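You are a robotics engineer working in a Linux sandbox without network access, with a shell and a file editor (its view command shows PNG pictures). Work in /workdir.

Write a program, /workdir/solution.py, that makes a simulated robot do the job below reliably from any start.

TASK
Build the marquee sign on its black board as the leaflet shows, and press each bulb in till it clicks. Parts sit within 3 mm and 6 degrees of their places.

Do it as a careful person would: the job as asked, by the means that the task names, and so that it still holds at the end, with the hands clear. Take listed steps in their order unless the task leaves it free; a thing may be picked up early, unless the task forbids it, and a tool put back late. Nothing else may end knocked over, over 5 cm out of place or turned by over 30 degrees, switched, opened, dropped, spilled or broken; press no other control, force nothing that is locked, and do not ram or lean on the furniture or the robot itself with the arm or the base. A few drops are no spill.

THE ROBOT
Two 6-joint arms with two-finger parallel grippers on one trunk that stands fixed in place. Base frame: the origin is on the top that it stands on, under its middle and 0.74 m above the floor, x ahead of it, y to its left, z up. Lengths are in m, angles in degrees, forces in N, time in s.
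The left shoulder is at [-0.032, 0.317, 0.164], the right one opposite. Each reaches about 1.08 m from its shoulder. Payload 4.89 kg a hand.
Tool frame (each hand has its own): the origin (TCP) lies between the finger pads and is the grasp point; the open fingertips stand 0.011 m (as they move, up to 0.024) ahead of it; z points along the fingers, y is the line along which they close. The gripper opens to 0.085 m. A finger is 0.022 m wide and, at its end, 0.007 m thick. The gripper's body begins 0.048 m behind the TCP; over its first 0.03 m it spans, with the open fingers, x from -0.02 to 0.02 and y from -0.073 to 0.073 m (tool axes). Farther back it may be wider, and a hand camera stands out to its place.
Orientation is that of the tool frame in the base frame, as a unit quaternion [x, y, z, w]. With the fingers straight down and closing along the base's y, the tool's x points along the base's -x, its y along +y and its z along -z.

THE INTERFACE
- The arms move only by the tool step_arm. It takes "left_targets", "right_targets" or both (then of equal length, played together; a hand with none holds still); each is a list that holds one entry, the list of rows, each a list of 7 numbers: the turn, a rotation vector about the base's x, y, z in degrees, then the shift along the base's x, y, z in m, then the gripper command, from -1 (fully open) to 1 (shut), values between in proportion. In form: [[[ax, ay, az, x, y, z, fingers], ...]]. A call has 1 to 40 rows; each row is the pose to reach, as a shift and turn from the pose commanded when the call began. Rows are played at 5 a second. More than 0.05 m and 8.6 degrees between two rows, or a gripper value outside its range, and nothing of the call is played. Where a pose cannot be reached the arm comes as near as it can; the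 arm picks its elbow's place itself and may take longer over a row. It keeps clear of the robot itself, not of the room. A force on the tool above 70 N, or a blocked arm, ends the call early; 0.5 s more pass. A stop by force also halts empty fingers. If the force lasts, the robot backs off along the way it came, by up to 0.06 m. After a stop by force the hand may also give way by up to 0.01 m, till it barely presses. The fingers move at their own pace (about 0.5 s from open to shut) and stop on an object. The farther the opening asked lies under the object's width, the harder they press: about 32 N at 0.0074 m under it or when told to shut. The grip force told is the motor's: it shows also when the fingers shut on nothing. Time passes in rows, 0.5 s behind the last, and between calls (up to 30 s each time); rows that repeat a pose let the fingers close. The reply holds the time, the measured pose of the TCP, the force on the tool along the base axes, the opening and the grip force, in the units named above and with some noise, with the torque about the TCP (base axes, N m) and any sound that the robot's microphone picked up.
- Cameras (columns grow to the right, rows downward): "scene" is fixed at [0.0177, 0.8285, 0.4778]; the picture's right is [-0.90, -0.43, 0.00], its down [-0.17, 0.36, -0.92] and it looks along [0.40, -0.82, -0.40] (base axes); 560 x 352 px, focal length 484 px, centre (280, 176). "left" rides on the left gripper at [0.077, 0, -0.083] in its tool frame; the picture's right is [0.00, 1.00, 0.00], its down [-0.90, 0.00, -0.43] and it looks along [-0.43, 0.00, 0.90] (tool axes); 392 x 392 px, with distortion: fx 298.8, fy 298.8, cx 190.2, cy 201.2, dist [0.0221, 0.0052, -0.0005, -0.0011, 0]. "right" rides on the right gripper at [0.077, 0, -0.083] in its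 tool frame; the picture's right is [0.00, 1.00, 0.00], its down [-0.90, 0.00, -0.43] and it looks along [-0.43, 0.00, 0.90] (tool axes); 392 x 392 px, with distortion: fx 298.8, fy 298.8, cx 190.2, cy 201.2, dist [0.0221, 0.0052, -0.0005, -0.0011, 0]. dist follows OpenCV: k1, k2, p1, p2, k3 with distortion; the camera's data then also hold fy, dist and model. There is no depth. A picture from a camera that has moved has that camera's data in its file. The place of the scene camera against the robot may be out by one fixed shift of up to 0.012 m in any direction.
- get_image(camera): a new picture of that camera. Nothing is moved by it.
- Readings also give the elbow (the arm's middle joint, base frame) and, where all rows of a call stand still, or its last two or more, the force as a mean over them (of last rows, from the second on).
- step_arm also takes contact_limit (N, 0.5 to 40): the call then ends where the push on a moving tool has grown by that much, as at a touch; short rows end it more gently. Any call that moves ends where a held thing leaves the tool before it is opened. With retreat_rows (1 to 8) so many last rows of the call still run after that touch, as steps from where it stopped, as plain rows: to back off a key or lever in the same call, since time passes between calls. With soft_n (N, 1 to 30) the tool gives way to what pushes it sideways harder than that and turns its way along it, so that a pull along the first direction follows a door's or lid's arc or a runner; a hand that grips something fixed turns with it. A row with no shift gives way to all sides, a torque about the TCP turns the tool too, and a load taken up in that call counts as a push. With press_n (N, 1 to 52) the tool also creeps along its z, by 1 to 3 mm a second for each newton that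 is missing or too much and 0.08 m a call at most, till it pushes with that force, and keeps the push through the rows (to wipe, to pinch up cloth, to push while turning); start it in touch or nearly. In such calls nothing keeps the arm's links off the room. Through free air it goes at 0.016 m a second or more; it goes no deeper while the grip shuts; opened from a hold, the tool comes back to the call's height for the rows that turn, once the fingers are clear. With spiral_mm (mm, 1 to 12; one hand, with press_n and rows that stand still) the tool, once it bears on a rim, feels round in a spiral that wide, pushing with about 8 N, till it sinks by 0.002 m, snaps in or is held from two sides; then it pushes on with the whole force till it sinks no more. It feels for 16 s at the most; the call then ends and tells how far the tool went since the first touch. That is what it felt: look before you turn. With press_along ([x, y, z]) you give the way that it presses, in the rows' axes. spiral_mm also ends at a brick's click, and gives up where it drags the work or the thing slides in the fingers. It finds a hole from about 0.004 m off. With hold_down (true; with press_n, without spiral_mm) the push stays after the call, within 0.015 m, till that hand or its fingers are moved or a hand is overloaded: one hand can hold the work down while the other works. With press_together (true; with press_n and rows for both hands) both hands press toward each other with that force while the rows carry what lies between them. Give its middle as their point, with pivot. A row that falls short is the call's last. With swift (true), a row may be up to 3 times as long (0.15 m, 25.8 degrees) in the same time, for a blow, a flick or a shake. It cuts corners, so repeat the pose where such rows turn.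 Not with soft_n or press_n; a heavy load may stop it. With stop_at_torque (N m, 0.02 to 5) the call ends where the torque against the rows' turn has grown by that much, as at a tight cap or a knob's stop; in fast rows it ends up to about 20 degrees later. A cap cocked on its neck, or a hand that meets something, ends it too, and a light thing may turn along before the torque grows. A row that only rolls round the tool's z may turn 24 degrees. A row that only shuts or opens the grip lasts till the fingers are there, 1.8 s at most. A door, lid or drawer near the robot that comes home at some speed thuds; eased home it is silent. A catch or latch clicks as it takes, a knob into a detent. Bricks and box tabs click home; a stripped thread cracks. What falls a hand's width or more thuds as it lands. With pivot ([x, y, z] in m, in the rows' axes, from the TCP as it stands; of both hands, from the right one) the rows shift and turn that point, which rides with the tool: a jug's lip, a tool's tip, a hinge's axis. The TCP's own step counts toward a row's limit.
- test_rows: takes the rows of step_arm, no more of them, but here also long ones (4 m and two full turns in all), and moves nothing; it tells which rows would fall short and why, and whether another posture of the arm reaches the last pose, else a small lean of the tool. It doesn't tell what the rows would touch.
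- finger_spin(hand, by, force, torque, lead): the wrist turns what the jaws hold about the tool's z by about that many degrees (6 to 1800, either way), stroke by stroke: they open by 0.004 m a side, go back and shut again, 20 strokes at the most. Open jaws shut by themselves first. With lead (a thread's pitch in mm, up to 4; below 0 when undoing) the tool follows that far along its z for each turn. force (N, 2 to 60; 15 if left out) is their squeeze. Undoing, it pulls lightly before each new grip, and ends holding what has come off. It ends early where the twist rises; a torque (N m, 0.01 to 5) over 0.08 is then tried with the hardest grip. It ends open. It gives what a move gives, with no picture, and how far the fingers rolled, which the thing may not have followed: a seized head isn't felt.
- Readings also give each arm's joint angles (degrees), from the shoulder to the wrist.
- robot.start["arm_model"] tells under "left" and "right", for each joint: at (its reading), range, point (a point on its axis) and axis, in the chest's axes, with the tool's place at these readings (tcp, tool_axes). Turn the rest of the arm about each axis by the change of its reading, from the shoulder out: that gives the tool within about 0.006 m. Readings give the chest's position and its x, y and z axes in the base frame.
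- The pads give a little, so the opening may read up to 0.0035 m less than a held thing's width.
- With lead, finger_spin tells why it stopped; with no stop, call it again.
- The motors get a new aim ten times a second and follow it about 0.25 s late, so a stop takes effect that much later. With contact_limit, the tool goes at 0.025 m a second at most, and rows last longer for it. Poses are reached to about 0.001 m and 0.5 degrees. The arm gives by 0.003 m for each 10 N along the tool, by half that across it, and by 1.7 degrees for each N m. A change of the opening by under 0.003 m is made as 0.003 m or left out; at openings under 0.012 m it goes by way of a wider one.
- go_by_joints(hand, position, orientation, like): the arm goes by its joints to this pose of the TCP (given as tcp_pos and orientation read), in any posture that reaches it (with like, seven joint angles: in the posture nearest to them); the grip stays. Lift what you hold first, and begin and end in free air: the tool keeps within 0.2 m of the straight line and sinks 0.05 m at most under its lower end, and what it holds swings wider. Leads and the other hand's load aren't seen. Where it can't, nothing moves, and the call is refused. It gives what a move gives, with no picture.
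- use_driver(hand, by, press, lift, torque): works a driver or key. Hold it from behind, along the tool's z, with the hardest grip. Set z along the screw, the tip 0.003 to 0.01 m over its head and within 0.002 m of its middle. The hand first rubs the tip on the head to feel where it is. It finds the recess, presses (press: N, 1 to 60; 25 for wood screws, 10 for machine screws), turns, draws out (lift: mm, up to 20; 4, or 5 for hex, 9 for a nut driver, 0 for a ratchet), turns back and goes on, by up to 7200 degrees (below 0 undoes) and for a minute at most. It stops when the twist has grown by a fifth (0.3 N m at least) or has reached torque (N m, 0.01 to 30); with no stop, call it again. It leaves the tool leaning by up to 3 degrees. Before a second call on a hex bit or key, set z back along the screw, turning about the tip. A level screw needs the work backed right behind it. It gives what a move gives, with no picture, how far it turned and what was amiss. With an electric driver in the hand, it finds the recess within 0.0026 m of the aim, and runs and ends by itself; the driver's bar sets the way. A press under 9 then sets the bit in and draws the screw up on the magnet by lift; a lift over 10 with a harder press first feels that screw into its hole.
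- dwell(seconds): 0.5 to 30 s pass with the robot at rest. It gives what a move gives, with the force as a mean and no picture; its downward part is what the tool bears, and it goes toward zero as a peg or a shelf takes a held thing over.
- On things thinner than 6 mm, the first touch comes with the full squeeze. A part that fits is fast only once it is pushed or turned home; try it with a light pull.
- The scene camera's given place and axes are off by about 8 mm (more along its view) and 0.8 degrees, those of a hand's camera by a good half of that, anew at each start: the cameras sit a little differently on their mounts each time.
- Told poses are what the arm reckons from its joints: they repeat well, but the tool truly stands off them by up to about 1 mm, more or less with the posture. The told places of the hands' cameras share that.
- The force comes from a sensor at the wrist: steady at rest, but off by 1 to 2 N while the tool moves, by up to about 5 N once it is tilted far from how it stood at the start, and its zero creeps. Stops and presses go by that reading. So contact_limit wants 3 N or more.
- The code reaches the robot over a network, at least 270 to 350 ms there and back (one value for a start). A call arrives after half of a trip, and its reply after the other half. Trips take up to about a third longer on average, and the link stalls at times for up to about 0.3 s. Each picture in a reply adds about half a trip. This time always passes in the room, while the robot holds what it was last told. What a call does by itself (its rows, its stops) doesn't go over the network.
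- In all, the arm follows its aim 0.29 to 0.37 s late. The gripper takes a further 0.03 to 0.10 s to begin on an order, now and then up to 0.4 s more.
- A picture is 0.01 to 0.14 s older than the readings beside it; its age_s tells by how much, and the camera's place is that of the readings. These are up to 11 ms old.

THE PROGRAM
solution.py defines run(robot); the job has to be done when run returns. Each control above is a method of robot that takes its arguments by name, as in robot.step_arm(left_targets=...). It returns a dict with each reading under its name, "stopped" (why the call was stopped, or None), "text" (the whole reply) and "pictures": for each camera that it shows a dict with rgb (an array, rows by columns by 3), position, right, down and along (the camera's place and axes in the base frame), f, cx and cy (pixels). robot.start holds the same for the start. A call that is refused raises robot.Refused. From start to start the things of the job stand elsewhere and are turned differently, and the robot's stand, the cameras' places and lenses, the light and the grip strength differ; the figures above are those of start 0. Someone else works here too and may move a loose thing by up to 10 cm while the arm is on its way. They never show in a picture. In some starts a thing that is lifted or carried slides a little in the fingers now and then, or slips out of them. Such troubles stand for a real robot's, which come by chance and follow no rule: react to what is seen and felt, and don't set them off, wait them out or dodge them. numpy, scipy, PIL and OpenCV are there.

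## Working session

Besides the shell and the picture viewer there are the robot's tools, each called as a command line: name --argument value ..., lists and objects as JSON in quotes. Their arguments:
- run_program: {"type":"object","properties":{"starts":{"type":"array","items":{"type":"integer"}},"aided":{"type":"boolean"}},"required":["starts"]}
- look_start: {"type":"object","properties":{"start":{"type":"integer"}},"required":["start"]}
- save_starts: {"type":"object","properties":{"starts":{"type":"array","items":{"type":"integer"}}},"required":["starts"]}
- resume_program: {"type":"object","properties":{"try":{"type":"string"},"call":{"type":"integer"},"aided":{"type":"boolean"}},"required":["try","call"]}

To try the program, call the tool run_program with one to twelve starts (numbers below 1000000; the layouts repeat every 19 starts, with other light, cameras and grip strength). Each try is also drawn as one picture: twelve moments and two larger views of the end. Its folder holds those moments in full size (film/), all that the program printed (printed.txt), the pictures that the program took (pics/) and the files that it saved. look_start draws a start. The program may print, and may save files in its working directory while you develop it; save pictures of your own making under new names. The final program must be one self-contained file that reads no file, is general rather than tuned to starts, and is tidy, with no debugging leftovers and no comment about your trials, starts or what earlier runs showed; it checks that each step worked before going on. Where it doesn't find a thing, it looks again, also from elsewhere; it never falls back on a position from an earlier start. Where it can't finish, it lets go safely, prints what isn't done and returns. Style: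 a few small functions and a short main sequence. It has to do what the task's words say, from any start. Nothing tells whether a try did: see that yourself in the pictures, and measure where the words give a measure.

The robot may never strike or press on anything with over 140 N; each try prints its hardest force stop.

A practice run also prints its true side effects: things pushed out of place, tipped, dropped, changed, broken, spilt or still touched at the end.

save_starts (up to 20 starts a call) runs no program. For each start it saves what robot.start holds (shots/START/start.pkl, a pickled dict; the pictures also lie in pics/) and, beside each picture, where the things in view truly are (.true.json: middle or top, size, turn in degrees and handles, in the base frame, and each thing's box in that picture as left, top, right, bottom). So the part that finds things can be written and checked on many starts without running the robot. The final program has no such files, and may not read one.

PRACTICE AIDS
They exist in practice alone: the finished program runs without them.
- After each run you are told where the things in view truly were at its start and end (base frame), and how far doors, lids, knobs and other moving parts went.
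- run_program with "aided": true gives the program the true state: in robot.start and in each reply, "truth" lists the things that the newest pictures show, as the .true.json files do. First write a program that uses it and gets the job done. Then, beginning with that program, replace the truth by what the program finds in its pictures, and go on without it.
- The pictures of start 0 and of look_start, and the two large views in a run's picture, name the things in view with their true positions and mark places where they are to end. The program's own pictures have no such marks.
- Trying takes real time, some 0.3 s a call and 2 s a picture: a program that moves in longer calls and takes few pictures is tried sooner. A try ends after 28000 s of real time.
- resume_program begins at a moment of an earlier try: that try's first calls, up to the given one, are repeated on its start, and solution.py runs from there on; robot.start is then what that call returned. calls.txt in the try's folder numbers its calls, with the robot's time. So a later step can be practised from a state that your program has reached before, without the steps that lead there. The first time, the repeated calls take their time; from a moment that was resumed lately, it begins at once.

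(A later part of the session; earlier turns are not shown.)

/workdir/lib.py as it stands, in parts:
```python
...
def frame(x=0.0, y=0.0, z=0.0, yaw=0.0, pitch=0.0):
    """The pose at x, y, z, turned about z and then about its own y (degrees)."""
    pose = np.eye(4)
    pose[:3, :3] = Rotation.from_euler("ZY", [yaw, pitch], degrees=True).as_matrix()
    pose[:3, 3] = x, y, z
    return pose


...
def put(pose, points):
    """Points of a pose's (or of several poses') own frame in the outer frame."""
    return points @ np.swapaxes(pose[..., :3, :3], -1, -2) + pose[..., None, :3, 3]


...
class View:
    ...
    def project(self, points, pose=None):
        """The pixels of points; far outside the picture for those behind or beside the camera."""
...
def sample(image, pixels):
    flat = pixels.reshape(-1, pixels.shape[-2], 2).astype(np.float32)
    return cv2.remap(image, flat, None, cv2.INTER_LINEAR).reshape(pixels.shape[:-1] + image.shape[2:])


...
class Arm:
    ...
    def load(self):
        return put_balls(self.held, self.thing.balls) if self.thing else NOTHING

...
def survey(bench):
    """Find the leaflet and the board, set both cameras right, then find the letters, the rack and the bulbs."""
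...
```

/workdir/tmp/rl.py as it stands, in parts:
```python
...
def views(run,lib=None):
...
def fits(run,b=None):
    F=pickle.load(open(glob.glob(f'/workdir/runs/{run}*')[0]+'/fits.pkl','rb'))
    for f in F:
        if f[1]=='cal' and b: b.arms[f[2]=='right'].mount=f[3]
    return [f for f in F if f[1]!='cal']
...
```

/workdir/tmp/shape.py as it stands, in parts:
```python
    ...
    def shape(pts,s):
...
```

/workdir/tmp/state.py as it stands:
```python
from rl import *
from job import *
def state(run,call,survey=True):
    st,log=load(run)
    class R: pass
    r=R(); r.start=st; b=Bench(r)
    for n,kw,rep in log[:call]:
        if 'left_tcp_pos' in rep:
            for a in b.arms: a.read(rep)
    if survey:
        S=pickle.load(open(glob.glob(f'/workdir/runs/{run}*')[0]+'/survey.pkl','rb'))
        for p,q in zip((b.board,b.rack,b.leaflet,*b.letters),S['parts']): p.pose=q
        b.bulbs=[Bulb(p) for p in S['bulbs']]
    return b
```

run_program --starts '[174,175,176,177,178,179,180,181,185,186,191,205]'

```text
start 174: the program ran to its end; ended at 1052 s after 400 calls; force stops 0; side effects: none; picture: runs/031_start174/film.png
truly, at the start (base frame, m): marquee board middle [0.391, -0.015, 0.019], turned -92.0 degrees; marquee letter middle [0.295, 0.276, 0.021], turned 112.0 degrees; marquee letter middle [0.127, 0.246, 0.016], turned -1.0 degrees; marquee letter middle [0.374, 0.412, 0.021], turned -90.0 degrees; globe bulb middle [0.492, -0.292, 0.011], turned -157.0 degrees; globe bulb middle [0.264, -0.392, 0.027], turned -90.0 degrees; globe bulb middle [0.322, -0.276, 0.027], turned -90.0 degrees; globe bulb middle [0.489, -0.229, 0.011], turned -85.0 degrees; globe bulb middle [0.322, -0.392, 0.027], turned -90.0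 degrees; globe bulb middle [0.288, -0.461, 0.011], turned 88.0 degrees; globe bulb middle [0.423, -0.22, 0.011], turned 46.0 degrees; globe bulb middle [0.438, -0.334, 0.027], turned -90.0 degrees; globe bulb middle [0.438, -0.392, 0.027], turned -90.0 degrees; marquee leaflet middle [0.614, 0.01, 0.133], turned -90.0 degrees; marquee fittings board middle [0.351, -0.334, 0.009], turned -90.0 degrees
truly, at the end (base frame, m): marquee board middle [0.391, -0.015, 0.019], turned -92.0 degrees; marquee letter middle [0.394, 0.096, 0.026], turned -92.0 degrees; marquee letter middle [0.391, -0.015, 0.026], turned -92.0 degrees; marquee letter middle [0.387, -0.125, 0.026], turned 88.0 degrees; globe bulb middle [0.389, -0.091, 0.046], turned 133.0 degrees; globe bulb middle [0.386, -0.158, 0.046], turned 103.0 degrees; globe bulb middle [0.367, 0.063, 0.046], turned -16.0 degrees; globe bulb middle [0.421, 0.061, 0.046], turned -71.0 degrees; globe bulb middle [0.39, -0.048, 0.046], turned -152.0 degrees; globe bulb middle [0.443, 0.127, 0.046], turned -11.0 degrees; globe bulb middle [0.439, -0.016, 0.046], turned 58.0 degrees; globe bulb middle [0.436, -0.126, 0.046], turned 61.0 degrees; globe bulb middle [0.343, -0.013, 0.046], turned 179.0 degrees; globe bulb middle [0.339, -0.123, 0.046], turned 104.0 degrees; globe bulb middle [0.392, 0.019, 0.046], turned -21.0 degrees; globe bulb middle [0.349, 0.13, 0.046], turned 9.0 degrees
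[53] Trouble: the purple letter is no longer where it was.
[326] Trouble: the fingers did not get hold of the bulb.
[396] The sign is built.
cpu 82 calls 400 pics 103

start 175: the program ran to its end; ended at 1005 s after 371 calls; force stops 0; side effects: none; picture: runs/031_start175/film.png
truly, at the start (base frame, m): marquee board middle [0.269, -0.063, 0.019], turned 175.0 degrees; marquee letter middle [0.387, 0.208, 0.021], turned 147.0 degrees; marquee letter middle [0.203, 0.244, 0.021], turned 74.0 degrees; marquee letter middle [0.295, 0.37, 0.021], turned -85.0 degrees; globe bulb middle [0.264, -0.276, 0.027], turned -90.0 degrees; globe bulb middle [0.264, -0.334, 0.027], turned -90.0 degrees; globe bulb middle [0.34, -0.477, 0.011], turned -150.0 degrees; globe bulb middle [0.419, -0.221, 0.011], turned 58.0 degrees; globe bulb middle [0.322, -0.392, 0.027], turned -90.0 degrees; globe bulb middle [0.38, -0.276, 0.027], turned -90.0 degrees; globe bulb middle [0.38, -0.334, 0.027], turned -90.0 degrees; globe bulb middle [0.38, -0.392, 0.027], turned -90.0 degrees; globe bulb middle [0.302, -0.214, 0.011], turned 58.0 degrees; globe bulb middle [0.481, -0.382, 0.011], turned 163.0 degrees; globe bulb middle [0.435, -0.438, 0.011], turned -68.0 degrees; marquee leaflet middle [0.594, -0.062, 0.133], turned -88.0 degrees
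truly, at the end (base frame, m): marquee board middle [0.269, -0.063, 0.019], turned 175.0 degrees; marquee letter middle [0.159, -0.053, 0.026], turned 175.0 degrees; globe bulb middle [0.236, -0.06, 0.046], turned 48.0 degrees; globe bulb middle [0.193, -0.056, 0.046], turned 115.0 degrees; globe bulb middle [0.156, -0.102, 0.046], turned 100.0 degrees; globe bulb middle [0.126, -0.051, 0.046], turned -83.0 degrees; globe bulb middle [0.164, -0.005, 0.046], turned 8.0 degrees; marquee fittings board middle [0.351, -0.334, 0.009], turned -90.0 degrees; marquee parts board middle [0.347, 0.301, 0.006], turned -91.0 degrees
[367] The sign is built.
cpu 80 calls 371 pics 90

start 176: the program ran to its end; ended at 960 s after 380 calls; force stops 0; side effects: none; picture: runs/031_start176/film.png
truly, at the start (base frame, m): marquee board middle [0.269, 0.092, 0.019], turned 164.0 degrees; marquee letter middle [0.396, 0.324, 0.021], turned -89.0 degrees; marquee letter middle [0.242, 0.322, 0.021], turned -89.0 degrees; marquee letter middle [0.442, 0.511, 0.018], turned -119.0 degrees; globe bulb middle [0.264, -0.176, 0.027], turned -90.0 degrees; globe bulb middle [0.211, -0.146, 0.011], turned 126.0 degrees; globe bulb middle [0.264, -0.292, 0.027], turned -90.0 degrees; globe bulb middle [0.322, -0.234, 0.027], turned -90.0 degrees; globe bulb middle [0.322, -0.292, 0.027], turned -90.0 degrees; globe bulb middle [0.488, -0.183, 0.011], turned -11.0 degrees; globe bulb middle [0.483, -0.272, 0.011], turned 170.0 degrees; globe bulb middle [0.464, -0.08, 0.011], turned 1.0 degrees; globe bulb middle [0.496, -0.305, 0.011], turned -22.0 degrees; marquee leaflet middle [0.614, 0.068, 0.133], turned -88.0 degrees
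truly, at the end (base frame, m): marquee board middle [0.269, 0.092, 0.019], turned 164.0 degrees; marquee letter middle [0.375, 0.062, 0.026], turned 164.0 degrees; marquee letter middle [0.269, 0.092, 0.026], turned 164.0 degrees; marquee letter middle [0.164, 0.123, 0.026], turned 164.0 degrees; globe bulb middle [0.35, 0.097, 0.046], turned -57.0 degrees; globe bulb middle [0.394, 0.007, 0.046], turned -48.0 degrees; globe bulb middle [0.132, 0.132, 0.046], turned -151.0 degrees; globe bulb middle [0.42, 0.097, 0.046], turned -35.0 degrees; globe bulb middle [0.15, 0.077, 0.046], turned 147.0 degrees; marquee parts board middle [0.318, 0.386, 0.006], turned -89.0 degrees; marquee fittings board middle [0.351, -0.234, 0.009], turned -90.0 degrees
[37] Trouble: the orange letter has slipped out of the fingers.
[375] The sign is built.
cpu 76 calls 380 pics 98

start 177: the program ran to its end; ended at 1035 s after 382 calls; force stops 0; side effects: none; picture: runs/031_start177/film.png
truly, at the start (base frame, m): marquee board middle [0.3, 0.044, 0.019], turned 167.0 degrees; marquee letter middle [0.221, 0.434, 0.021], turned -160.0 degrees; marquee letter middle [0.422, 0.5, 0.021], turned -84.0 degrees; globe bulb middle [0.228, -0.115, 0.011], turned 92.0 degrees; globe bulb middle [0.288, -0.117, 0.011], turned 45.0 degrees; globe bulb middle [0.264, -0.292, 0.027], turned -90.0 degrees; globe bulb middle [0.322, -0.176, 0.027], turned -90.0 degrees; globe bulb middle [0.322, -0.234, 0.027], turned -90.0 degrees; globe bulb middle [0.481, -0.286, 0.011], turned 165.0 degrees; globe bulb middle [0.438, -0.118, 0.011], turned -99.0 degrees; globe bulb middle [0.349, -0.364, 0.011], turned 142.0 degrees; globe bulb middle [0.534, -0.2, 0.011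], turned -53.0 degrees; globe bulb middle [0.347, -0.122, 0.011], turned 58.0 degrees; globe bulb middle [0.483, -0.328, 0.011], turned 13.0 degrees; marquee leaflet middle [0.606, 0.096, 0.133], turned -91.0 degrees; marquee fittings board middle [0.351, -0.234, 0.009], turned -90.0 degrees
truly, at the end (base frame, m): marquee board middle [0.301, 0.044, 0.019], turned 167.0 degrees; marquee letter middle [0.408, 0.02, 0.026], turned 167.0 degrees; marquee letter middle [0.3, 0.045, 0.026], turned -12.0 degrees; marquee letter middle [0.193, 0.068, 0.026], turned 167.0 degrees; globe bulb middle [0.226, 0.061, 0.046], turned 51.0 degrees; globe bulb middle [0.183, 0.021, 0.046], turned 167.0 degrees; globe bulb middle [0.43, -0.033, 0.046], turned -61.0 degrees; globe bulb middle [0.451, 0.058, 0.046], turned -69.0 degrees; globe bulb middle [0.369, 0.001, 0.046], turned -63.0 degrees; globe bulb middle [0.381, 0.054, 0.046], turned 138.0 degrees; globe bulb middle [0.161, 0.076, 0.046], turned -89.0 degrees; globe bulb middle [0.29, -0.003, 0.046], turned 151.0 degrees; globe bulb middle [0.333, 0.037, 0.046], turned -163.0 degrees; globe bulb middle [0.311, 0.092, 0.047], turned 19.0 degrees; globe bulb middle [0.204, 0.116, 0.046], turned -177.0 degrees; globe bulb middle [0.268, 0.052, 0.046], turned 154.0 degrees
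[378] The sign is built.
cpu 84 calls 382 pics 94

start 178: the program ran to its end; ended at 981 s after 360 calls; force stops 0; side effects: none; picture: runs/031_start178/film.png
truly, at the start (base frame, m): marquee board middle [0.277, 0.043, 0.019], turned -5.0 degrees; marquee letter middle [0.421, 0.295, 0.021], turned -92.0 degrees; marquee letter middle [0.227, 0.298, 0.021], turned -116.0 degrees; marquee letter middle [0.372, 0.443, 0.021], turned 112.0 degrees; globe bulb middle [0.596, -0.27, 0.011], turned 17.0 degrees; globe bulb middle [0.264, -0.284, 0.027], turned -90.0 degrees; globe bulb middle [0.264, -0.342, 0.027], turned -90.0 degrees; globe bulb middle [0.322, -0.226, 0.027], turned -90.0 degrees; globe bulb middle [0.214, -0.191, 0.011], turned 130.0 degrees; globe bulb middle [0.322, -0.342, 0.027], turned -90.0 degrees; globe bulb middle [0.484, -0.219, 0.011], turned -179.0 degrees; globe bulb middle [0.415, -0.131, 0.011], turned -47.0 degrees; globe bulb middle [0.316, -0.431, 0.011], turned 92.0 degrees; globe bulb middle [0.475, -0.154, 0.011], turned 118.0 degrees; globe bulb middle [0.438, -0.284, 0.027], turned -90.0 degrees; globe bulb middle [0.438, -0.342, 0.027], turned -90.0 degrees
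truly, at the end (base frame, m): marquee board middle [0.277, 0.043, 0.019], turned -5.0 degrees; marquee letter middle [0.168, 0.054, 0.026], turned -6.0 degrees; marquee letter middle [0.277, 0.043, 0.026], turned 175.0 degrees; marquee letter middle [0.387, 0.033, 0.026], turned -6.0 degrees; globe bulb middle [0.42, 0.03, 0.046], turned 100.0 degrees; globe bulb middle [0.139, 0.104, 0.046], turned 50.0 degrees; globe bulb middle [0.391, 0.081, 0.046], turned 49.0 degrees; globe bulb middle [0.382, -0.015, 0.046], turned 95.0 degrees; globe bulb middle [0.31, 0.04, 0.046], turned -170.0 degrees; globe bulb middle [0.272, -0.005, 0.046], turned -114.0 degrees; globe bulb middle [0.353, 0.036, 0.046], turned 83.0 degrees; globe bulb middle [0.282, 0.092, 0.046], turned -35.0 degrees; marquee parts board middle [0.346, 0.361, 0.006], turned -92.0 degrees; marquee fittings board middle [0.351, -0.284, 0.009], turned -90.0 degrees
[356] The sign is built.
cpu 96 calls 360 pics 89

start 179: the program ran to its end; ended at 842 s after 322 calls; force stops 0; side effects: none; picture: runs/031_start179/film.png
truly, at the start (base frame, m): marquee board middle [0.35, 0.07, 0.019], turned -90.0 degrees; marquee letter middle [0.414, 0.336, 0.021], turned -88.0 degrees; marquee letter middle [0.26, 0.331, 0.021], turned -88.0 degrees; marquee letter middle [0.361, 0.516, 0.021], turned 72.0 degrees; globe bulb middle [0.49, -0.106, 0.011], turned -123.0 degrees; globe bulb middle [0.264, -0.234, 0.027], turned -90.0 degrees; globe bulb middle [0.264, -0.292, 0.027], turned -90.0 degrees; globe bulb middle [0.439, -0.175, 0.027], turned -103.0 degrees; globe bulb middle [0.322, -0.234, 0.027], turned -90.0 degrees; globe bulb middle [0.264, -0.375, 0.011],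 turned 73.0 degrees; globe bulb middle [0.218, -0.103, 0.011], turned 174.0 degrees; globe bulb middle [0.492, -0.244, 0.011], turned -153.0 degrees; globe bulb middle [0.38, -0.292, 0.027], turned -90.0 degrees; globe bulb middle [0.372, -0.123, 0.011], turned 78.0 degrees; globe bulb middle [0.438, -0.234, 0.027], turned -90.0 degrees; globe bulb middle [0.438, -0.292, 0.027], turned -90.0 degrees
truly, at the end (base frame, m): marquee board middle [0.35, 0.07, 0.019], turned -90.0 degrees; marquee letter middle [0.35, 0.181, 0.026], turned -90.0 degrees; marquee letter middle [0.35, 0.07, 0.026], turned 90.0 degrees; marquee letter middle [0.35, -0.04, 0.026], turned 90.0 degrees; globe bulb middle [0.35, 0.037, 0.046], turned -78.0 degrees; globe bulb middle [0.397, 0.214, 0.046], turned -19.0 degrees; globe bulb middle [0.35, 0.104, 0.046], turned -77.0 degrees; globe bulb middle [0.399, 0.07, 0.046], turned -87.0 degrees; globe bulb middle [0.377, 0.147, 0.046], turned -62.0 degrees; globe bulb middle [0.35, -0.006, 0.046], turned -156.0 degrees; globe bulb middle [0.399, -0.04, 0.046], turned -178.0 degrees; globe bulb middle [0.302, -0.04, 0.046], turned -77.0 degrees; globe bulb middle [0.303, 0.214, 0.046], turned 17.0 degrees; globe bulb middle [0.35, -0.073, 0.046], turned 41.0 degrees; globe bulb middle [0.302, 0.07, 0.046], turned -76.0 degrees; globe bulb middle [0.323, 0.147, 0.046], turned -29.0 degrees
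[318] The sign is built.
cpu 52 calls 322 pics 83

start 180: the program ran to its end; ended at 1115 s after 399 calls; force stops 0; side effects: none; picture: runs/031_start180/film.png
truly, at the start (base frame, m): marquee board middle [0.27, 0.131, 0.019], turned 13.0 degrees; marquee letter middle [0.406, 0.392, 0.021], turned -82.0 degrees; marquee letter middle [0.231, 0.404, 0.021], turned 142.0 degrees; marquee letter middle [0.417, 0.568, 0.021], turned -78.0 degrees; globe bulb middle [0.304, -0.066, 0.011], turned 86.0 degrees; globe bulb middle [0.264, -0.184, 0.027], turned -90.0 degrees; globe bulb middle [0.207, -0.279, 0.011], turned 53.0 degrees; globe bulb middle [0.355, -0.071, 0.011], turned 40.0 degrees; globe bulb middle [0.322, -0.184, 0.027], turned -90.0 degrees; globe bulb middle [0.475, -0.291, 0.011], turned 83.0 degrees; globe bulb middle [0.473, -0.045, 0.011], turned 23.0 degrees; globe bulb middle [0.214, -0.102, 0.011], turned 161.0 degrees; globe bulb middle [0.32, -0.287, 0.011], turned 93.0 degrees; globe bulb middle [0.438, -0.126, 0.027], turned -90.0 degrees; globe bulb middle [0.523, -0.206, 0.011], turned -20.0 degrees; globe bulb middle [0.438, -0.242, 0.027], turned -90.0 degrees
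truly, at the end (base frame, m): marquee board middle [0.27, 0.131, 0.019], turned 13.0 degrees; marquee letter middle [0.27, 0.13, 0.026], turned -167.0 degrees; marquee letter middle [0.378, 0.155, 0.026], turned 13.0 degrees; globe bulb middle [0.367, 0.202, 0.046], turned 92.0 degrees; globe bulb middle [0.345, 0.148, 0.046], turned 94.0 degrees; globe bulb middle [0.388, 0.108, 0.046], turned 105.0 degrees; globe bulb middle [0.281, 0.084, 0.046], turned 96.0 degrees; globe bulb middle [0.259, 0.178, 0.046], turned 99.0 degrees; globe bulb middle [0.41, 0.162, 0.046], turned -168.0 degrees; globe bulb middle [0.303, 0.138, 0.046], turned 137.0 degrees; globe bulb middle [0.237, 0.124, 0.046], turned -1.0 degrees; marquee parts board middle [0.321, 0.443, 0.006], turned -82.0 degrees
[395] The sign is built.
cpu 91 calls 399 pics 97

start 181: the program ran to its end; ended at 961 s after 351 calls; force stops 0; side effects: none; picture: runs/031_start181/film.png
truly, at the start (base frame, m): marquee board middle [0.35, 0.07, 0.019], turned -90.0 degrees; marquee letter middle [0.406, 0.35, 0.021], turned -89.0 degrees; marquee letter middle [0.238, 0.318, 0.021], turned 91.0 degrees; marquee letter middle [0.461, 0.529, 0.018], turned 74.0 degrees; globe bulb middle [0.491, -0.16, 0.011], turned -26.0 degrees; globe bulb middle [0.284, -0.126, 0.011], turned 67.0 degrees; globe bulb middle [0.264, -0.292, 0.027], turned -90.0 degrees; globe bulb middle [0.367, -0.129, 0.011], turned -131.0 degrees; globe bulb middle [0.322, -0.234, 0.027], turned -90.0 degrees; globe bulb middle [0.298, -0.376, 0.011], turned 98.0 degrees; globe bulb middle [0.38, -0.176, 0.027], turned -90.0 degrees; globe bulb middle [0.38, -0.234, 0.027], turned -90.0 degrees;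 globe bulb middle [0.38, -0.292, 0.027], turned -90.0 degrees; globe bulb middle [0.461, -0.122, 0.011], turned 150.0 degrees; globe bulb middle [0.525, -0.253, 0.011], turned -35.0 degrees; globe bulb middle [0.438, -0.292, 0.027], turned -90.0 degrees
truly, at the end (base frame, m): marquee board middle [0.35, 0.07, 0.019], turned -90.0 degrees; marquee letter middle [0.35, 0.18, 0.026], turned -90.0 degrees; marquee letter middle [0.35, 0.07, 0.026], turned -90.0 degrees; marquee letter middle [0.35, -0.04, 0.026], turned 90.0 degrees; globe bulb middle [0.35, -0.074, 0.046], turned 107.0 degrees; globe bulb middle [0.302, -0.04, 0.046], turned 120.0 degrees; globe bulb middle [0.397, 0.214, 0.046], turned -19.0 degrees; globe bulb middle [0.399, -0.04, 0.046], turned 165.0 degrees; globe bulb middle [0.323, 0.147, 0.046], turned -68.0 degrees; globe bulb middle [0.302, 0.07, 0.046], turned -164.0 degrees; globe bulb middle [0.399, 0.07, 0.047], turned -94.0 degrees; globe bulb middle [0.303, 0.214, 0.046], turned -26.0 degrees; globe bulb middle [0.377, 0.147, 0.046], turned -20.0 degrees; globe bulb middle [0.35, -0.006, 0.046], turned 177.0 degrees; globe bulb middle [0.35, 0.036, 0.047], turned 108.0 degrees; globe bulb middle [0.35, 0.103, 0.046], turned -28.0 degrees
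[261] Trouble: the fingers did not get hold of the bulb.
[347] The sign is built.
cpu 77 calls 351 pics 89

start 185: the program ran to its end; ended at 985 s after 369 calls; force stops 0; side effects: none; picture: runs/031_start185/film.png
truly, at the start (base frame, m): marquee board middle [0.25, -0.045, 0.019], turned -8.0 degrees; marquee letter middle [0.379, 0.19, 0.021], turned -95.0 degrees; marquee letter middle [0.142, 0.236, 0.018], turned -86.0 degrees; marquee letter middle [0.355, 0.337, 0.021], turned -134.0 degrees; globe bulb middle [0.489, -0.327, 0.011], turned -9.0 degrees; globe bulb middle [0.264, -0.334, 0.027], turned -90.0 degrees; globe bulb middle [0.26, -0.443, 0.011], turned -106.0 degrees; globe bulb middle [0.321, -0.232, 0.011], turned -99.0 degrees; globe bulb middle [0.322, -0.334, 0.027], turned -90.0 degrees; globe bulb middle [0.322, -0.392, 0.027], turned -90.0 degrees; globe bulb middle [0.214, -0.213, 0.011], turned 155.0 degrees; globe bulb middle [0.38, -0.334, 0.027], turned -90.0 degrees; globe bulb middle [0.38, -0.392, 0.027], turned -90.0 degrees; globe bulb middle [0.221, -0.277, 0.011], turned -7.0 degrees; globe bulb middle [0.438, -0.334, 0.027], turned -90.0 degrees; globe bulb middle [0.438, -0.392, 0.027], turned -90.0 degrees
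truly, at the end (base frame, m): marquee board middle [0.251, -0.045, 0.019], turned -8.0 degrees; marquee letter middle [0.142, -0.029, 0.026], turned -8.0 degrees; marquee letter middle [0.251, -0.045, 0.026], turned -8.0 degrees; marquee letter middle [0.36, -0.061, 0.026], turned 172.0 degrees; globe bulb middle [0.366, -0.013, 0.046], turned 108.0 degrees; globe bulb middle [0.115, 0.023, 0.046], turned 133.0 degrees; globe bulb middle [0.393, -0.065, 0.046], turned -39.0 degrees; globe bulb middle [0.326, -0.056, 0.046], turned -87.0 degrees; globe bulb middle [0.258, 0.003, 0.046], turned -78.0 degrees; globe bulb middle [0.284, -0.05, 0.046], turned 173.0 degrees; globe bulb middle [0.244, -0.093, 0.046], turned -59.0 degrees; globe bulb middle [0.217, -0.04, 0.046], turned -36.0 degrees; globe bulb middle [0.352, -0.109, 0.046], turned 137.0 degrees; globe bulb middle [0.171, -0.06, 0.046], turned -37.0 degrees; globe bulb middle [0.102, -0.07, 0.046], turned -21.0 degrees; marquee fittings board middle [0.351, -0.334, 0.009], turned -90.0 degrees
[363] The sign is built.
cpu 78 calls 369 pics 91

start 186: the program ran to its end; ended at 928 s after 349 calls; force stops 0; side effects: none; picture: runs/031_start186/film.png
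truly, at the start (base frame, m): marquee board middle [0.286, -0.023, 0.019], turned 17.0 degrees; marquee letter middle [0.317, 0.204, 0.021], turned -70.0 degrees; marquee letter middle [0.124, 0.231, 0.017], turned -56.0 degrees; marquee letter middle [0.304, 0.395, 0.021], turned 8.0 degrees; globe bulb middle [0.295, -0.21, 0.011], turned 33.0 degrees; globe bulb middle [0.423, -0.202, 0.011], turned 173.0 degrees; globe bulb middle [0.249, -0.399, 0.027], turned -91.0 degrees; globe bulb middle [0.487, -0.255, 0.011], turned -12.0 degrees; globe bulb middle [0.239, -0.204, 0.011], turned -46.0 degrees; globe bulb middle [0.307, -0.4, 0.027], turned -91.0 degrees; globe bulb middle [0.486, -0.207, 0.011], turned -39.0 degrees; globe bulb middle [0.372, -0.23, 0.011], turned 94.0 degrees; globe bulb middle [0.365, -0.401, 0.027], turned -91.0 degrees; globe bulb middle [0.425, -0.286, 0.027], turned -91.0 degrees; globe bulb middle [0.424, -0.344, 0.027], turned -91.0 degrees; globe bulb middle [0.423, -0.402, 0.027], turned -91.0 degrees
truly, at the end (base frame, m): marquee board middle [0.286, -0.023, 0.019], turned 17.0 degrees; marquee letter middle [0.181, -0.056, 0.026], turned 17.0 degrees; marquee letter middle [0.286, -0.023, 0.026], turned 18.0 degrees; marquee letter middle [0.391, 0.011, 0.026], turned 18.0 degrees; globe bulb middle [0.301, -0.069, 0.047], turned -104.0 degrees; globe bulb middle [0.318, -0.013, 0.046], turned -178.0 degrees; globe bulb middle [0.221, -0.072, 0.046], turned -94.0 degrees; globe bulb middle [0.423, 0.02, 0.046], turned -6.0 degrees; globe bulb middle [0.359, 0.0, 0.046], turned 124.0 degrees; globe bulb middle [0.135, -0.021, 0.046], turned 99.0 degrees; globe bulb middle [0.405, -0.036, 0.046], turned 138.0 degrees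; globe bulb middle [0.377, 0.056, 0.047], turned 168.0 degrees; globe bulb middle [0.205, -0.02, 0.046], turned -63.0 degrees; globe bulb middle [0.254, -0.033, 0.046], turned -94.0 degrees; globe bulb middle [0.163, -0.111, 0.046], turned -26.0 degrees; globe bulb middle [0.271, 0.023, 0.046], turned -94.0 degrees
[345] The sign is built.
cpu 66 calls 349 pics 86

start 191: the program ran to its end; ended at 905 s after 349 calls; force stops 0; side effects: none; picture: runs/031_start191/film.png
truly, at the start (base frame, m): marquee board middle [0.233, -0.022, 0.019], turned -101.0 degrees; marquee letter middle [0.434, 0.153, 0.017], turned 179.0 degrees; marquee letter middle [0.221, 0.281, 0.021], turned -159.0 degrees; marquee letter middle [0.483, 0.423, 0.018], turned 61.0 degrees; globe bulb middle [0.559, -0.279, 0.011], turned 154.0 degrees; globe bulb middle [0.222, -0.277, 0.011], turned -10.0 degrees; globe bulb middle [0.264, -0.392, 0.027], turned -90.0 degrees; globe bulb middle [0.448, -0.215, 0.011], turned -169.0 degrees; globe bulb middle [0.506, -0.35, 0.011], turned 157.0 degrees; globe bulb middle [0.322, -0.392, 0.027], turned -90.0 degrees; globe bulb middle [0.38, -0.276, 0.027], turned -90.0 degrees; globe bulb middle [0.38, -0.334, 0.027], turned -90.0 degrees; globe bulb middle [0.38, -0.392, 0.027], turned -90.0 degrees; globe bulb middle [0.438, -0.276, 0.027], turned -90.0 degrees; globe bulb middle [0.321, -0.276, 0.027], turned 26.0 degrees; globe bulb middle [0.48, -0.419, 0.011], turned 168.0 degrees
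truly, at the end (base frame, m): marquee board middle [0.233, -0.022, 0.019], turned -101.0 degrees; marquee letter middle [0.255, 0.086, 0.026], turned -101.0 degrees; marquee letter middle [0.234, -0.022, 0.026], turned 79.0 degrees; globe bulb middle [0.205, -0.162, 0.046], turned 19.0 degrees; globe bulb middle [0.308, 0.11, 0.046], turned -2.0 degrees; globe bulb middle [0.281, -0.031, 0.046], turned -62.0 degrees; globe bulb middle [0.215, 0.128, 0.046], turned -20.0 degrees; globe bulb middle [0.275, 0.048, 0.046], turned 74.0 degrees; marquee fittings board middle [0.351, -0.335, 0.009], turned -90.0 degrees; marquee parts board middle [0.35, 0.302, 0.006], turned -90.0 degrees
[345] The sign is built.
cpu 58 calls 349 pics 88

start 205: the program ran to its end; ended at 895 s after 341 calls; force stops 0; side effects: none; picture: runs/031_start205/film.png
truly, at the start (base frame, m): marquee board middle [0.286, -0.023, 0.019], turned 17.0 degrees; marquee letter middle [0.317, 0.204, 0.021], turned -70.0 degrees; marquee letter middle [0.124, 0.231, 0.017], turned -56.0 degrees; marquee letter middle [0.304, 0.395, 0.021], turned 8.0 degrees; globe bulb middle [0.295, -0.21, 0.011], turned 33.0 degrees; globe bulb middle [0.423, -0.202, 0.011], turned 173.0 degrees; globe bulb middle [0.249, -0.399, 0.027], turned -91.0 degrees; globe bulb middle [0.487, -0.255, 0.011], turned -12.0 degrees; globe bulb middle [0.239, -0.204, 0.011], turned -46.0 degrees; globe bulb middle [0.307, -0.4, 0.027], turned -91.0 degrees; globe bulb middle [0.486, -0.207, 0.011], turned -39.0 degrees; globe bulb middle [0.372, -0.23, 0.011], turned 94.0 degrees; globe bulb middle [0.365, -0.401, 0.027], turned -91.0 degrees; globe bulb middle [0.425, -0.286, 0.027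], turned -91.0 degrees; globe bulb middle [0.424, -0.344, 0.027], turned -91.0 degrees; globe bulb middle [0.423, -0.402, 0.027], turned -91.0 degrees
truly, at the end (base frame, m): marquee board middle [0.286, -0.023, 0.019], turned 17.0 degrees; marquee letter middle [0.181, -0.056, 0.026], turned 18.0 degrees; marquee letter middle [0.286, -0.023, 0.026], turned 17.0 degrees; marquee letter middle [0.391, 0.011, 0.026], turned 17.0 degrees; globe bulb middle [0.3, -0.069, 0.046], turned 94.0 degrees; globe bulb middle [0.318, -0.013, 0.046], turned -179.0 degrees; globe bulb middle [0.254, -0.033, 0.046], turned -94.0 degrees; globe bulb middle [0.423, 0.02, 0.046], turned 136.0 degrees; globe bulb middle [0.359, 0.0, 0.046], turned 121.0 degrees; globe bulb middle [0.405, -0.036, 0.046], turned 137.0 degrees; globe bulb middle [0.376, 0.056, 0.046], turned 94.0 degrees; globe bulb middle [0.205, -0.02, 0.046], turned -64.0 degrees; globe bulb middle [0.271, 0.023, 0.046], turned -93.0 degrees; marquee fittings board middle [0.335, -0.343, 0.009], turned -91.0 degrees; marquee parts board middle [0.307, 0.311, 0.006], turned -94.0 degrees; marquee leaflet middle [0.613, -0.12, 0.133], turned -89.0 degrees
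[337] The sign is built.
cpu 60 calls 341 pics 84
```

```bash
cd /workdir/runs; for d in 031*; do echo $d $(grep -c "heard snap" $d/trace.txt) $(grep -c push_on_globe $d/trace.txt) $(grep "stop:" $d/trace.txt | grep -v "heard snap" | wc -l) $(grep -c SHORT $d/trace.txt); done; grep -n "Trouble" -B5 -A10 031_start174/trace.txt 031_start181/trace.txt 031_start176/trace.txt -h | cut -c1-170
```

```text
031_start174 12 0 0 0
031_start175 12 0 0 0
031_start176 12 0 1 0
031_start177 12 0 0 0
031_start178 12 0 0 0
031_start179 12 0 0 0
031_start180 12 0 0 0
031_start181 12 0 0 0
031_start185 12 0 0 0
031_start186 12 0 0 0
031_start191 12 0 0 0
031_start205 12 0 0 0
19-[44]    track orange letter share 1.00 n 216 moved [ 0.6  0.1 -0.1] [ 0.8 -0.1  0. ]
20-[44]    track board share 0.99 n 344 moved [ 0.1 -0.2  0.3] [ 0. -0. -0.]
21-[46]    track purple letter share 0.94 n 191 moved [ 1.5 -0.   1.2] [ 0.2 -0.1  0.1]
22-[46] take purple letter right ease 0.0041 w 0.0290 sp 0.012 at [0.1263 0.2454 0.023 ] [-0.9 -9.2  0.8] known 9
23-[53]    take purple letter share 0.01 n 157 moved [-1.   1.2 -0. ] [-0.2 -0.4 -0. ]
24:[53] Trouble: the purple letter is no longer where it was.
25-[53] recover 
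26-[55]    track board share 0.96 n 633 moved [-0.8  0.8  0.2] [ 0.  -0.   0.2]
27-[57]    track rack share 1.00 n 206 moved [-0.1  0.3 -0.3] [ 0. -0. -0.]
28-[59]    track purple letter share 0.06 n 191 moved [ 2.  -1.3  5.8] [2.8 0.3 1.8]
29-[61] find purple letter [0.078  0.2312 0.0126] [ 1.7 -0.5 -1. ]
30-[63]    track purple letter share 0.97 n 191 moved [0.5 0.2 2.9] [1.3 0.5 0. ]
31-[63] take purple letter right ease 0.0042 w 0.0290 sp 0.012 at [0.0785 0.2313 0.0155] [ 1.7 -0.   0.4] known 13
32-[65]    take purple letter share 0.88 n 158 moved [-0.3  0.3  1. ] [-0.7 -0.  -0. ]
33-[70]    look_past purple letter share 0.76 n 102 moved [-1.2  0.8  0.3] [ 0.1 -0.7  0.1]
34-[70]    look_past board share 0.95 n 122 moved [-0.1  0.4 -0. ] [ 0.1 -0.1 -0. ]
--
196-[316] let_go [ 0.4364 -0.1255  0.0543] [-31.8   0.    0.1] gap 0.0252
197-[318] set_bulb 10
198-[320]    track rack share 1.00 n 94 moved [-0.  -0.4  0. ] [0. 0. 0.]
199-[320] take bulb right ease 0.0055 w 0.0390 sp 0.012 at [ 0.4282 -0.2253  0.012 ] [-43.5  82.    0. ] known 2
200-[322]    take bulb share 0.65 n 70 moved [ 0.3  0.  -0. ] [-0.2 -0.2  0.2]
201:[326] Trouble: the fingers did not get hold of the bulb.
202-[326] recover 
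203-[328]    track board share 0.96 n 313 moved [-0.1 -0.3  0.1] [ 0.  -0.  -0.1]
204-[330]    track rack share 1.00 n 206 moved [-0.5  0.3 -0.4] [0. 0. 0.]
205-[330] set_bulb 10
206-[332]    track rack share 0.98 n 85 moved [ 0.5 -0.4 -0. ] [-0. -0. -0.]
207-[332] take bulb right ease 0.0054 w 0.0250 sp 0.012 at [ 0.4228 -0.22    0.0121] [-70.  82.  -0.] known 2
208-[334]    take bulb share 0.58 n 71 moved [ 0.2  0.1 -0.1] [-0.2 -0.1 -0.2]
209-[337] lay_down right
210-[339] let_go [ 0.4084 -0.3051  0.0301] [-89.8  81.7   0.2] gap 0.0248
211-[343]    track rack share 1.00 n 140 moved [ 0.1  0.2 -0.4] [0. 0. 0.]
--
155-[251] let_go [ 0.3503 -0.0061  0.0502] [90.1  0.   0.4] gap 0.0252
156-[253] set_bulb 9
157-[255]    track rack share 0.98 n 82 moved [-1.  -0.4 -0.1] [0.  0.  0.1]
158-[255] take bulb right ease 0.0054 w 0.0360 sp 0.012 at [ 0.487  -0.1686  0.0122] [-116.3   82.     0. ] known 3
159-[257]    take bulb share 0.85 n 72 moved [0.2 0.3 0.1] [ 0.1 -0.1 -0.2]
160:[261] Trouble: the fingers did not get hold of the bulb.
161-[261] recover 
162-[263]    track board share 0.96 n 314 moved [-0.2  0.2  0.1] [-0.  -0.   0.1]
163-[265]    track rack share 0.99 n 206 moved [ 1.4 -0.1 -0.1] [-0.  -0.  -0.1]
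164-[265] set_bulb 9
165-[267]    track rack share 1.00 n 79 moved [-0.6 -0.3 -0. ] [-0.  0.  0.]
166-[267] take bulb right ease 0.0053 w 0.0410 sp 0.012 at [ 0.2924 -0.1302  0.0119] [-23.1  82.    0. ] known 3
167-[269]    take bulb share 0.75 n 71 moved [0.  0.1 0. ] [ 0.  -0.1 -0.3]
168-[272] lay_down right
169-[274] let_go [ 0.4095 -0.2058  0.0278] [-29.9  81.7  -0.2] gap 0.024
170-[278]    track rack share 1.00 n 77 moved [-0.3  0.  -0.2] [0. 0. 0.]
--
10-[28] survey bulbs 8 upright 5
11-[30]    track orange letter share 1.00 n 216 moved [-0.   0.2  2.4] [-2.9  0.6  0.1]
12-[30] take orange letter left ease 0.0054 w 0.0250 sp 0.012 at [0.3959 0.3241 0.0284] [-89.4   0.7   0.1] known 8
13-[33]    take orange letter share 0.90 n 153 moved [-0.3  0.2  0.2] [-0.5  0.2 -0.1]
14-[37]    stop: stopped in row 10 (left hand): the held thing left the tool; the commanded pose is now the measured one | heard None
15:[37] Trouble: the orange letter has slipped out of the fingers.
16-[37] recover 
17-[39]    track board share 0.97 n 574 moved [-0.   0.1 -0.1] [ 0. -0.  0.]
18-[41]    track rack share 0.98 n 198 moved [-0.9  0.2 -0.3] [-0.  0. -0.]
19-[43]    track orange letter share 0.07 n 216 moved [-2.6  3.6 -4.9] [-15.3   1.9   3.6]
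20-[45] find orange letter [0.413  0.2405 0.0233] [-126.     6.8   -5.3]
21-[47]    track orange letter share 1.00 n 216 moved [-0.6 -0.3  1.1] [-0.4 -0.2 -0.1]
22-[47] take orange letter left ease 0.0054 w 0.0250 sp 0.012 at [0.4124 0.2402 0.0245] [-126.1    6.6   -4.9] known 12
23-[49]    take orange letter share 0.89 n 152 moved [0.2 0.1 0.6] [-0.5 -0.1 -0. ]
24-[54]    look_past orange letter share 0.81 n 106 moved [ 0.5  1.1 -0.2] [ 0.1 -0.1  0.3]
25-[54]    look_past board share 0.84 n 56 moved [-0.2  0.1 -0.2] [ 0.2 -0.   0.1]
```

View /workdir/runs/031_start186/film.png

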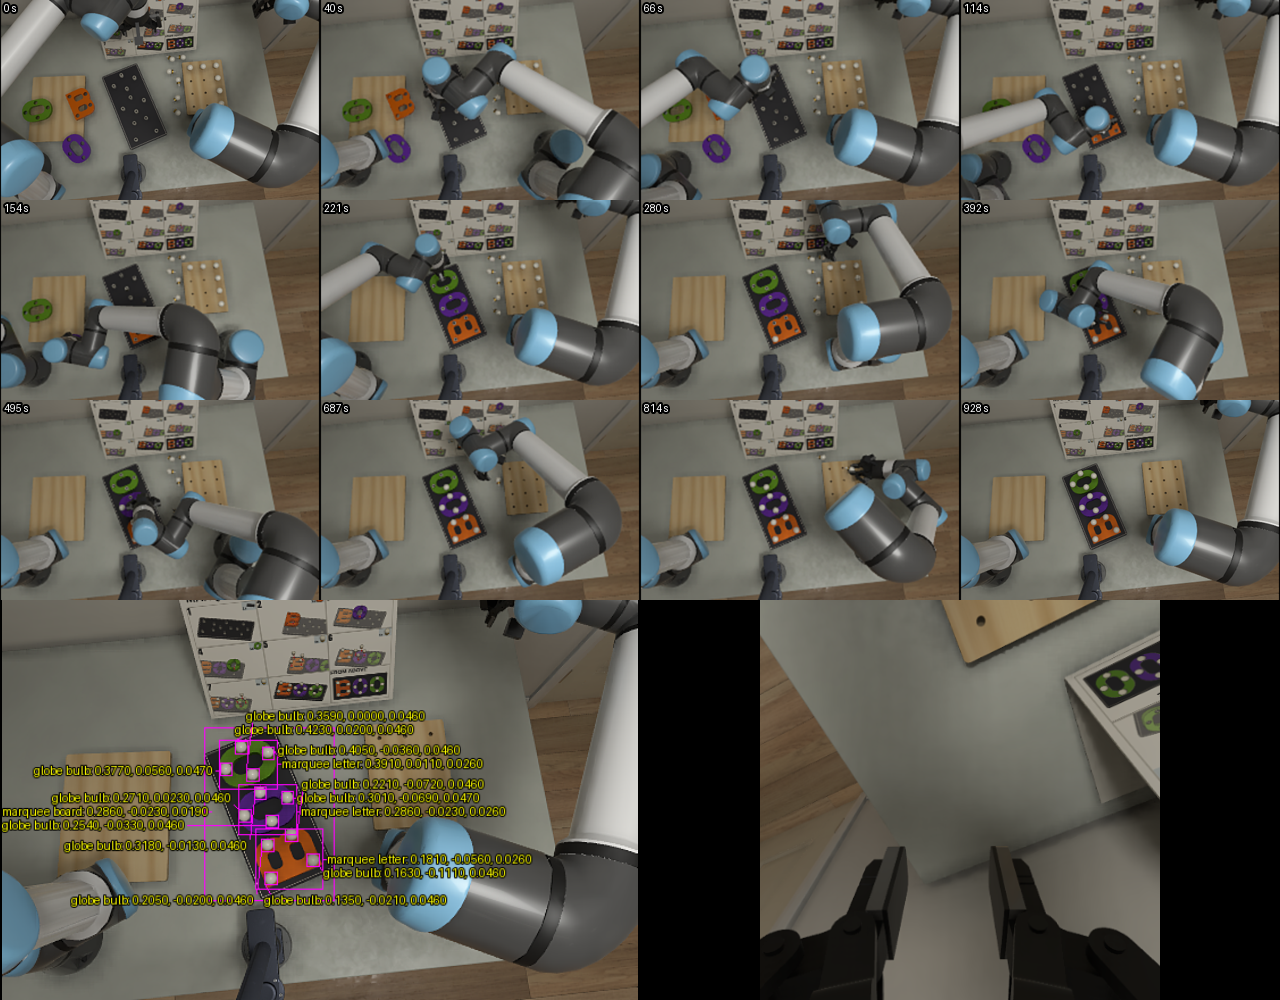

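```bash
cd /workdir; ls tmp | head -80; ls pics | head -20; ls runs | head -30; ls runs/031_start186/film
```

```text
bmap.py
body.py
body1.py
cal11.npy
calls.py
dbg1.py
dbg2.py
dbg3.py
dbg4.py
dbg5.py
dbg6.py
depth.py
drift.py
e1.py
e2.py
e3.py
e4.py
e5.py
e6.py
e7.py
e8.py
ed.py
ed9.py
evalset.py
evhand.py
evlet.py
evseq.py
evslide.py
final.py
hand.npy
hand.pkl
hov.py
inhand.py
job.py
lib0.py
lmap.py
m0.png
m0.txt
m1.txt
m10.png
m2.py
m3.py
meas.py
mk9.py
mkhand.py
mkseq.py
mkset.py
mktest.py
mont.py
mv.py
o1.txt
o2.txt
orange.pkl
own.py
plan19.py
plot.py
recal.py
res.pkl
rl.py
rnd.py
see.py
seqres.pkl
set.pkl
shape.py
sol.py
state.py
strat.py
t1.py
t10.py
t11.py
t12.py
t13.py
t14.py
t15.py
t16.py
t17.py
t18.py
t19.py
t2.py
t20.py
002_start3
003_start11
004_start11
005_start0
005_start5
006_start0
007_start0
008_start0
008_start11
009_start11
010_start11
011_start24
011_start29
012_start29
013_start24
013_start29
014_start100
014_start101
014_start102
014_start103
014_start104
014_start105
015_start0
015_start100
015_start101
015_start104
015_start105
015_start106
015_start107
015_start108
00_0s.png
01_40s.png
02_66s.png
03_114s.png
04_154s.png
05_221s.png
06_280s.png
07_392s.png
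08_495s.png
09_687s.png
10_814s.png
11_928s.png
```

```bash
cd /workdir; ls pics -d; ls tmp/*.png; ls runs/002_start3 runs/003_start11 runs/004_start11 | head -60; cat tmp/rl.py | head -40
```

```text
pics
tmp/m0.png
tmp/m10.png
tmp/v.png
tmp/v1.png
runs/002_start3:
calls.txt
film
film.png
pics
printed.txt
solution.py
views.pkl

runs/003_start11:
calls.txt
film
film.png
pics
printed.txt
solution.py
views.pkl

runs/004_start11:
calls.txt
film
film.png
pics
printed.txt
solution.py
views.pkl
"""helpers for reading logs"""
import sys,pickle,time,glob,json; sys.path.insert(0,'/workdir')
import numpy as np, cv2
np.set_printoptions(precision=4,suppress=True,linewidth=170)
def load(run):
    d=glob.glob(f'/workdir/runs/{run}*')[0]
    return pickle.load(open(d+'/log.pkl','rb'))
def pics(log):
    return [(i,kw['camera'],rep['pictures'][kw['camera']]) for i,(n,kw,rep) in enumerate(log) if n=='get_image']
def montage(ims,nc=4,sc=1.0,out='/workdir/tmp/v.png',labels=None):
    ims=[np.ascontiguousarray(cv2.resize(np.clip(i,0,255).astype(np.uint8),None,fx=sc,fy=sc,interpolation=cv2.INTER_AREA if sc<1 else cv2.INTER_CUBIC)) for i in ims]
    if labels:
        for im,l in zip(ims,labels): cv2.putText(im,str(l),(3,14),0,0.5,(255,0,0),1)
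    while len(ims)%nc: ims.append(ims[0]*0)
    cv2.imwrite(out,np.vstack([np.hstack(ims[i:i+nc]) for i in range(0,len(ims),nc)])[:,:,::-1])
if __name__=='__main__':
    st,log=load(sys.argv[1]); P=pics(log); a,b=int(sys.argv[2]),int(sys.argv[3])
    P=P[a:b]; montage([p['rgb'] for _,_,p in P],int(sys.argv[5]),float(sys.argv[4]),labels=[f'{a+k}:c{i}{c[0]}' for k,(i,c,_) in enumerate(P)])
def views(run,lib=None):
    import lib as L
    st,log=load(run)
    class R: pass
    r=R(); r.start=st; b=L.Bench(r); V=[]
    for i,(n,kw,rep) in enumerate(log):
        if n=='get_image':
            a=b.arms[kw['camera']=='right']; r.get_image=lambda camera,rep=rep: rep
            v=b.look(a); v.call=i; v.truth=rep.get('truth'); V.append(v)
        elif 'left_tcp_pos' in rep:
            for a in b.arms: a.read(rep)
    return b,V
def show(n,p):
    from scipy.spatial.transform import Rotation
    print(n,None if p is None else (p[:3,3],Rotation.from_matrix(p[:3,:3]).as_euler('ZYX',degrees=True).round(1)))
def fits(run,b=None):
    F=pickle.load(open(glob.glob(f'/workdir/runs/{run}*')[0]+'/fits.pkl','rb'))
    for f in F:
        if f[1]=='cal' and b: b.arms[f[2]=='right'].mount=f[3]
    return [f for f in F if f[1]!='cal']
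def overlay(view,items,sc=3,gain=None):
    import lib as L
```

```bash
cd /workdir/tmp; cat > lf.py <<'E'
from state import *
best=[]
for run in ['031_start186','031_start179','031_start181','031_start177','031_start180','031_start174']:
    b,V=views(run); fits(run,b)
    S=pickle.load(open(glob.glob(f'/workdir/runs/{run}*')[0]+'/survey.pkl','rb'))
    P=S['parts'][2]; sheet=P@frame(z=-0.041,pitch=-62)
    px=0.0004
    us,vs=np.arange(0.215,-0.215,-px),np.arange(0.31,-0.01,-px)
    U,W=np.meshgrid(us,vs); pts=put(sheet,np.dstack([W,U,0*U]))
    for v in V:
        at=v.project(pts[::10,::10]); c=sample(v.clear,at)
        J=np.abs(np.cross(np.gradient(at,axis=0),np.gradient(at,axis=1)))
        best.append((run,v,pts,c*J))
run0=None
# per-panel best view
out=np.zeros(pts.shape,np.float32)
H,Wd=pts.shape[:2]
for r in range(3):
    for c in range(3):
        y0,y1=int(H*(0.17+0.27*r)),int(H*(0.17+0.27*(r+1))); x0,x1=Wd*c//3,Wd*(c+1)//3
        k=max(best,key=lambda e:np.percentile(e[3][y0//10:y1//10,x0//10:x1//10],5))
        im=sample(k[1].rgb,k[1].project(k[2][y0:y1,x0:x1])); out[y0:y1,x0:x1]=im/np.percentile(im,90)*220
cv2.imwrite('v.png',np.clip(out,0,255).astype(np.uint8)[:,:,::-1])
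E
python3 lf.py 2>&1 | tail -3
```

```text
  im=sample(k[1].rgb,k[1].project(k[2][y0:y1,x0:x1])); out[y0:y1,x0:x1]=im/np.percentile(im,90)*220
/workdir/tmp/lf.py:23: RuntimeWarning: invalid value encountered in cast
  cv2.imwrite('v.png',np.clip(out,0,255).astype(np.uint8)[:,:,::-1])
```

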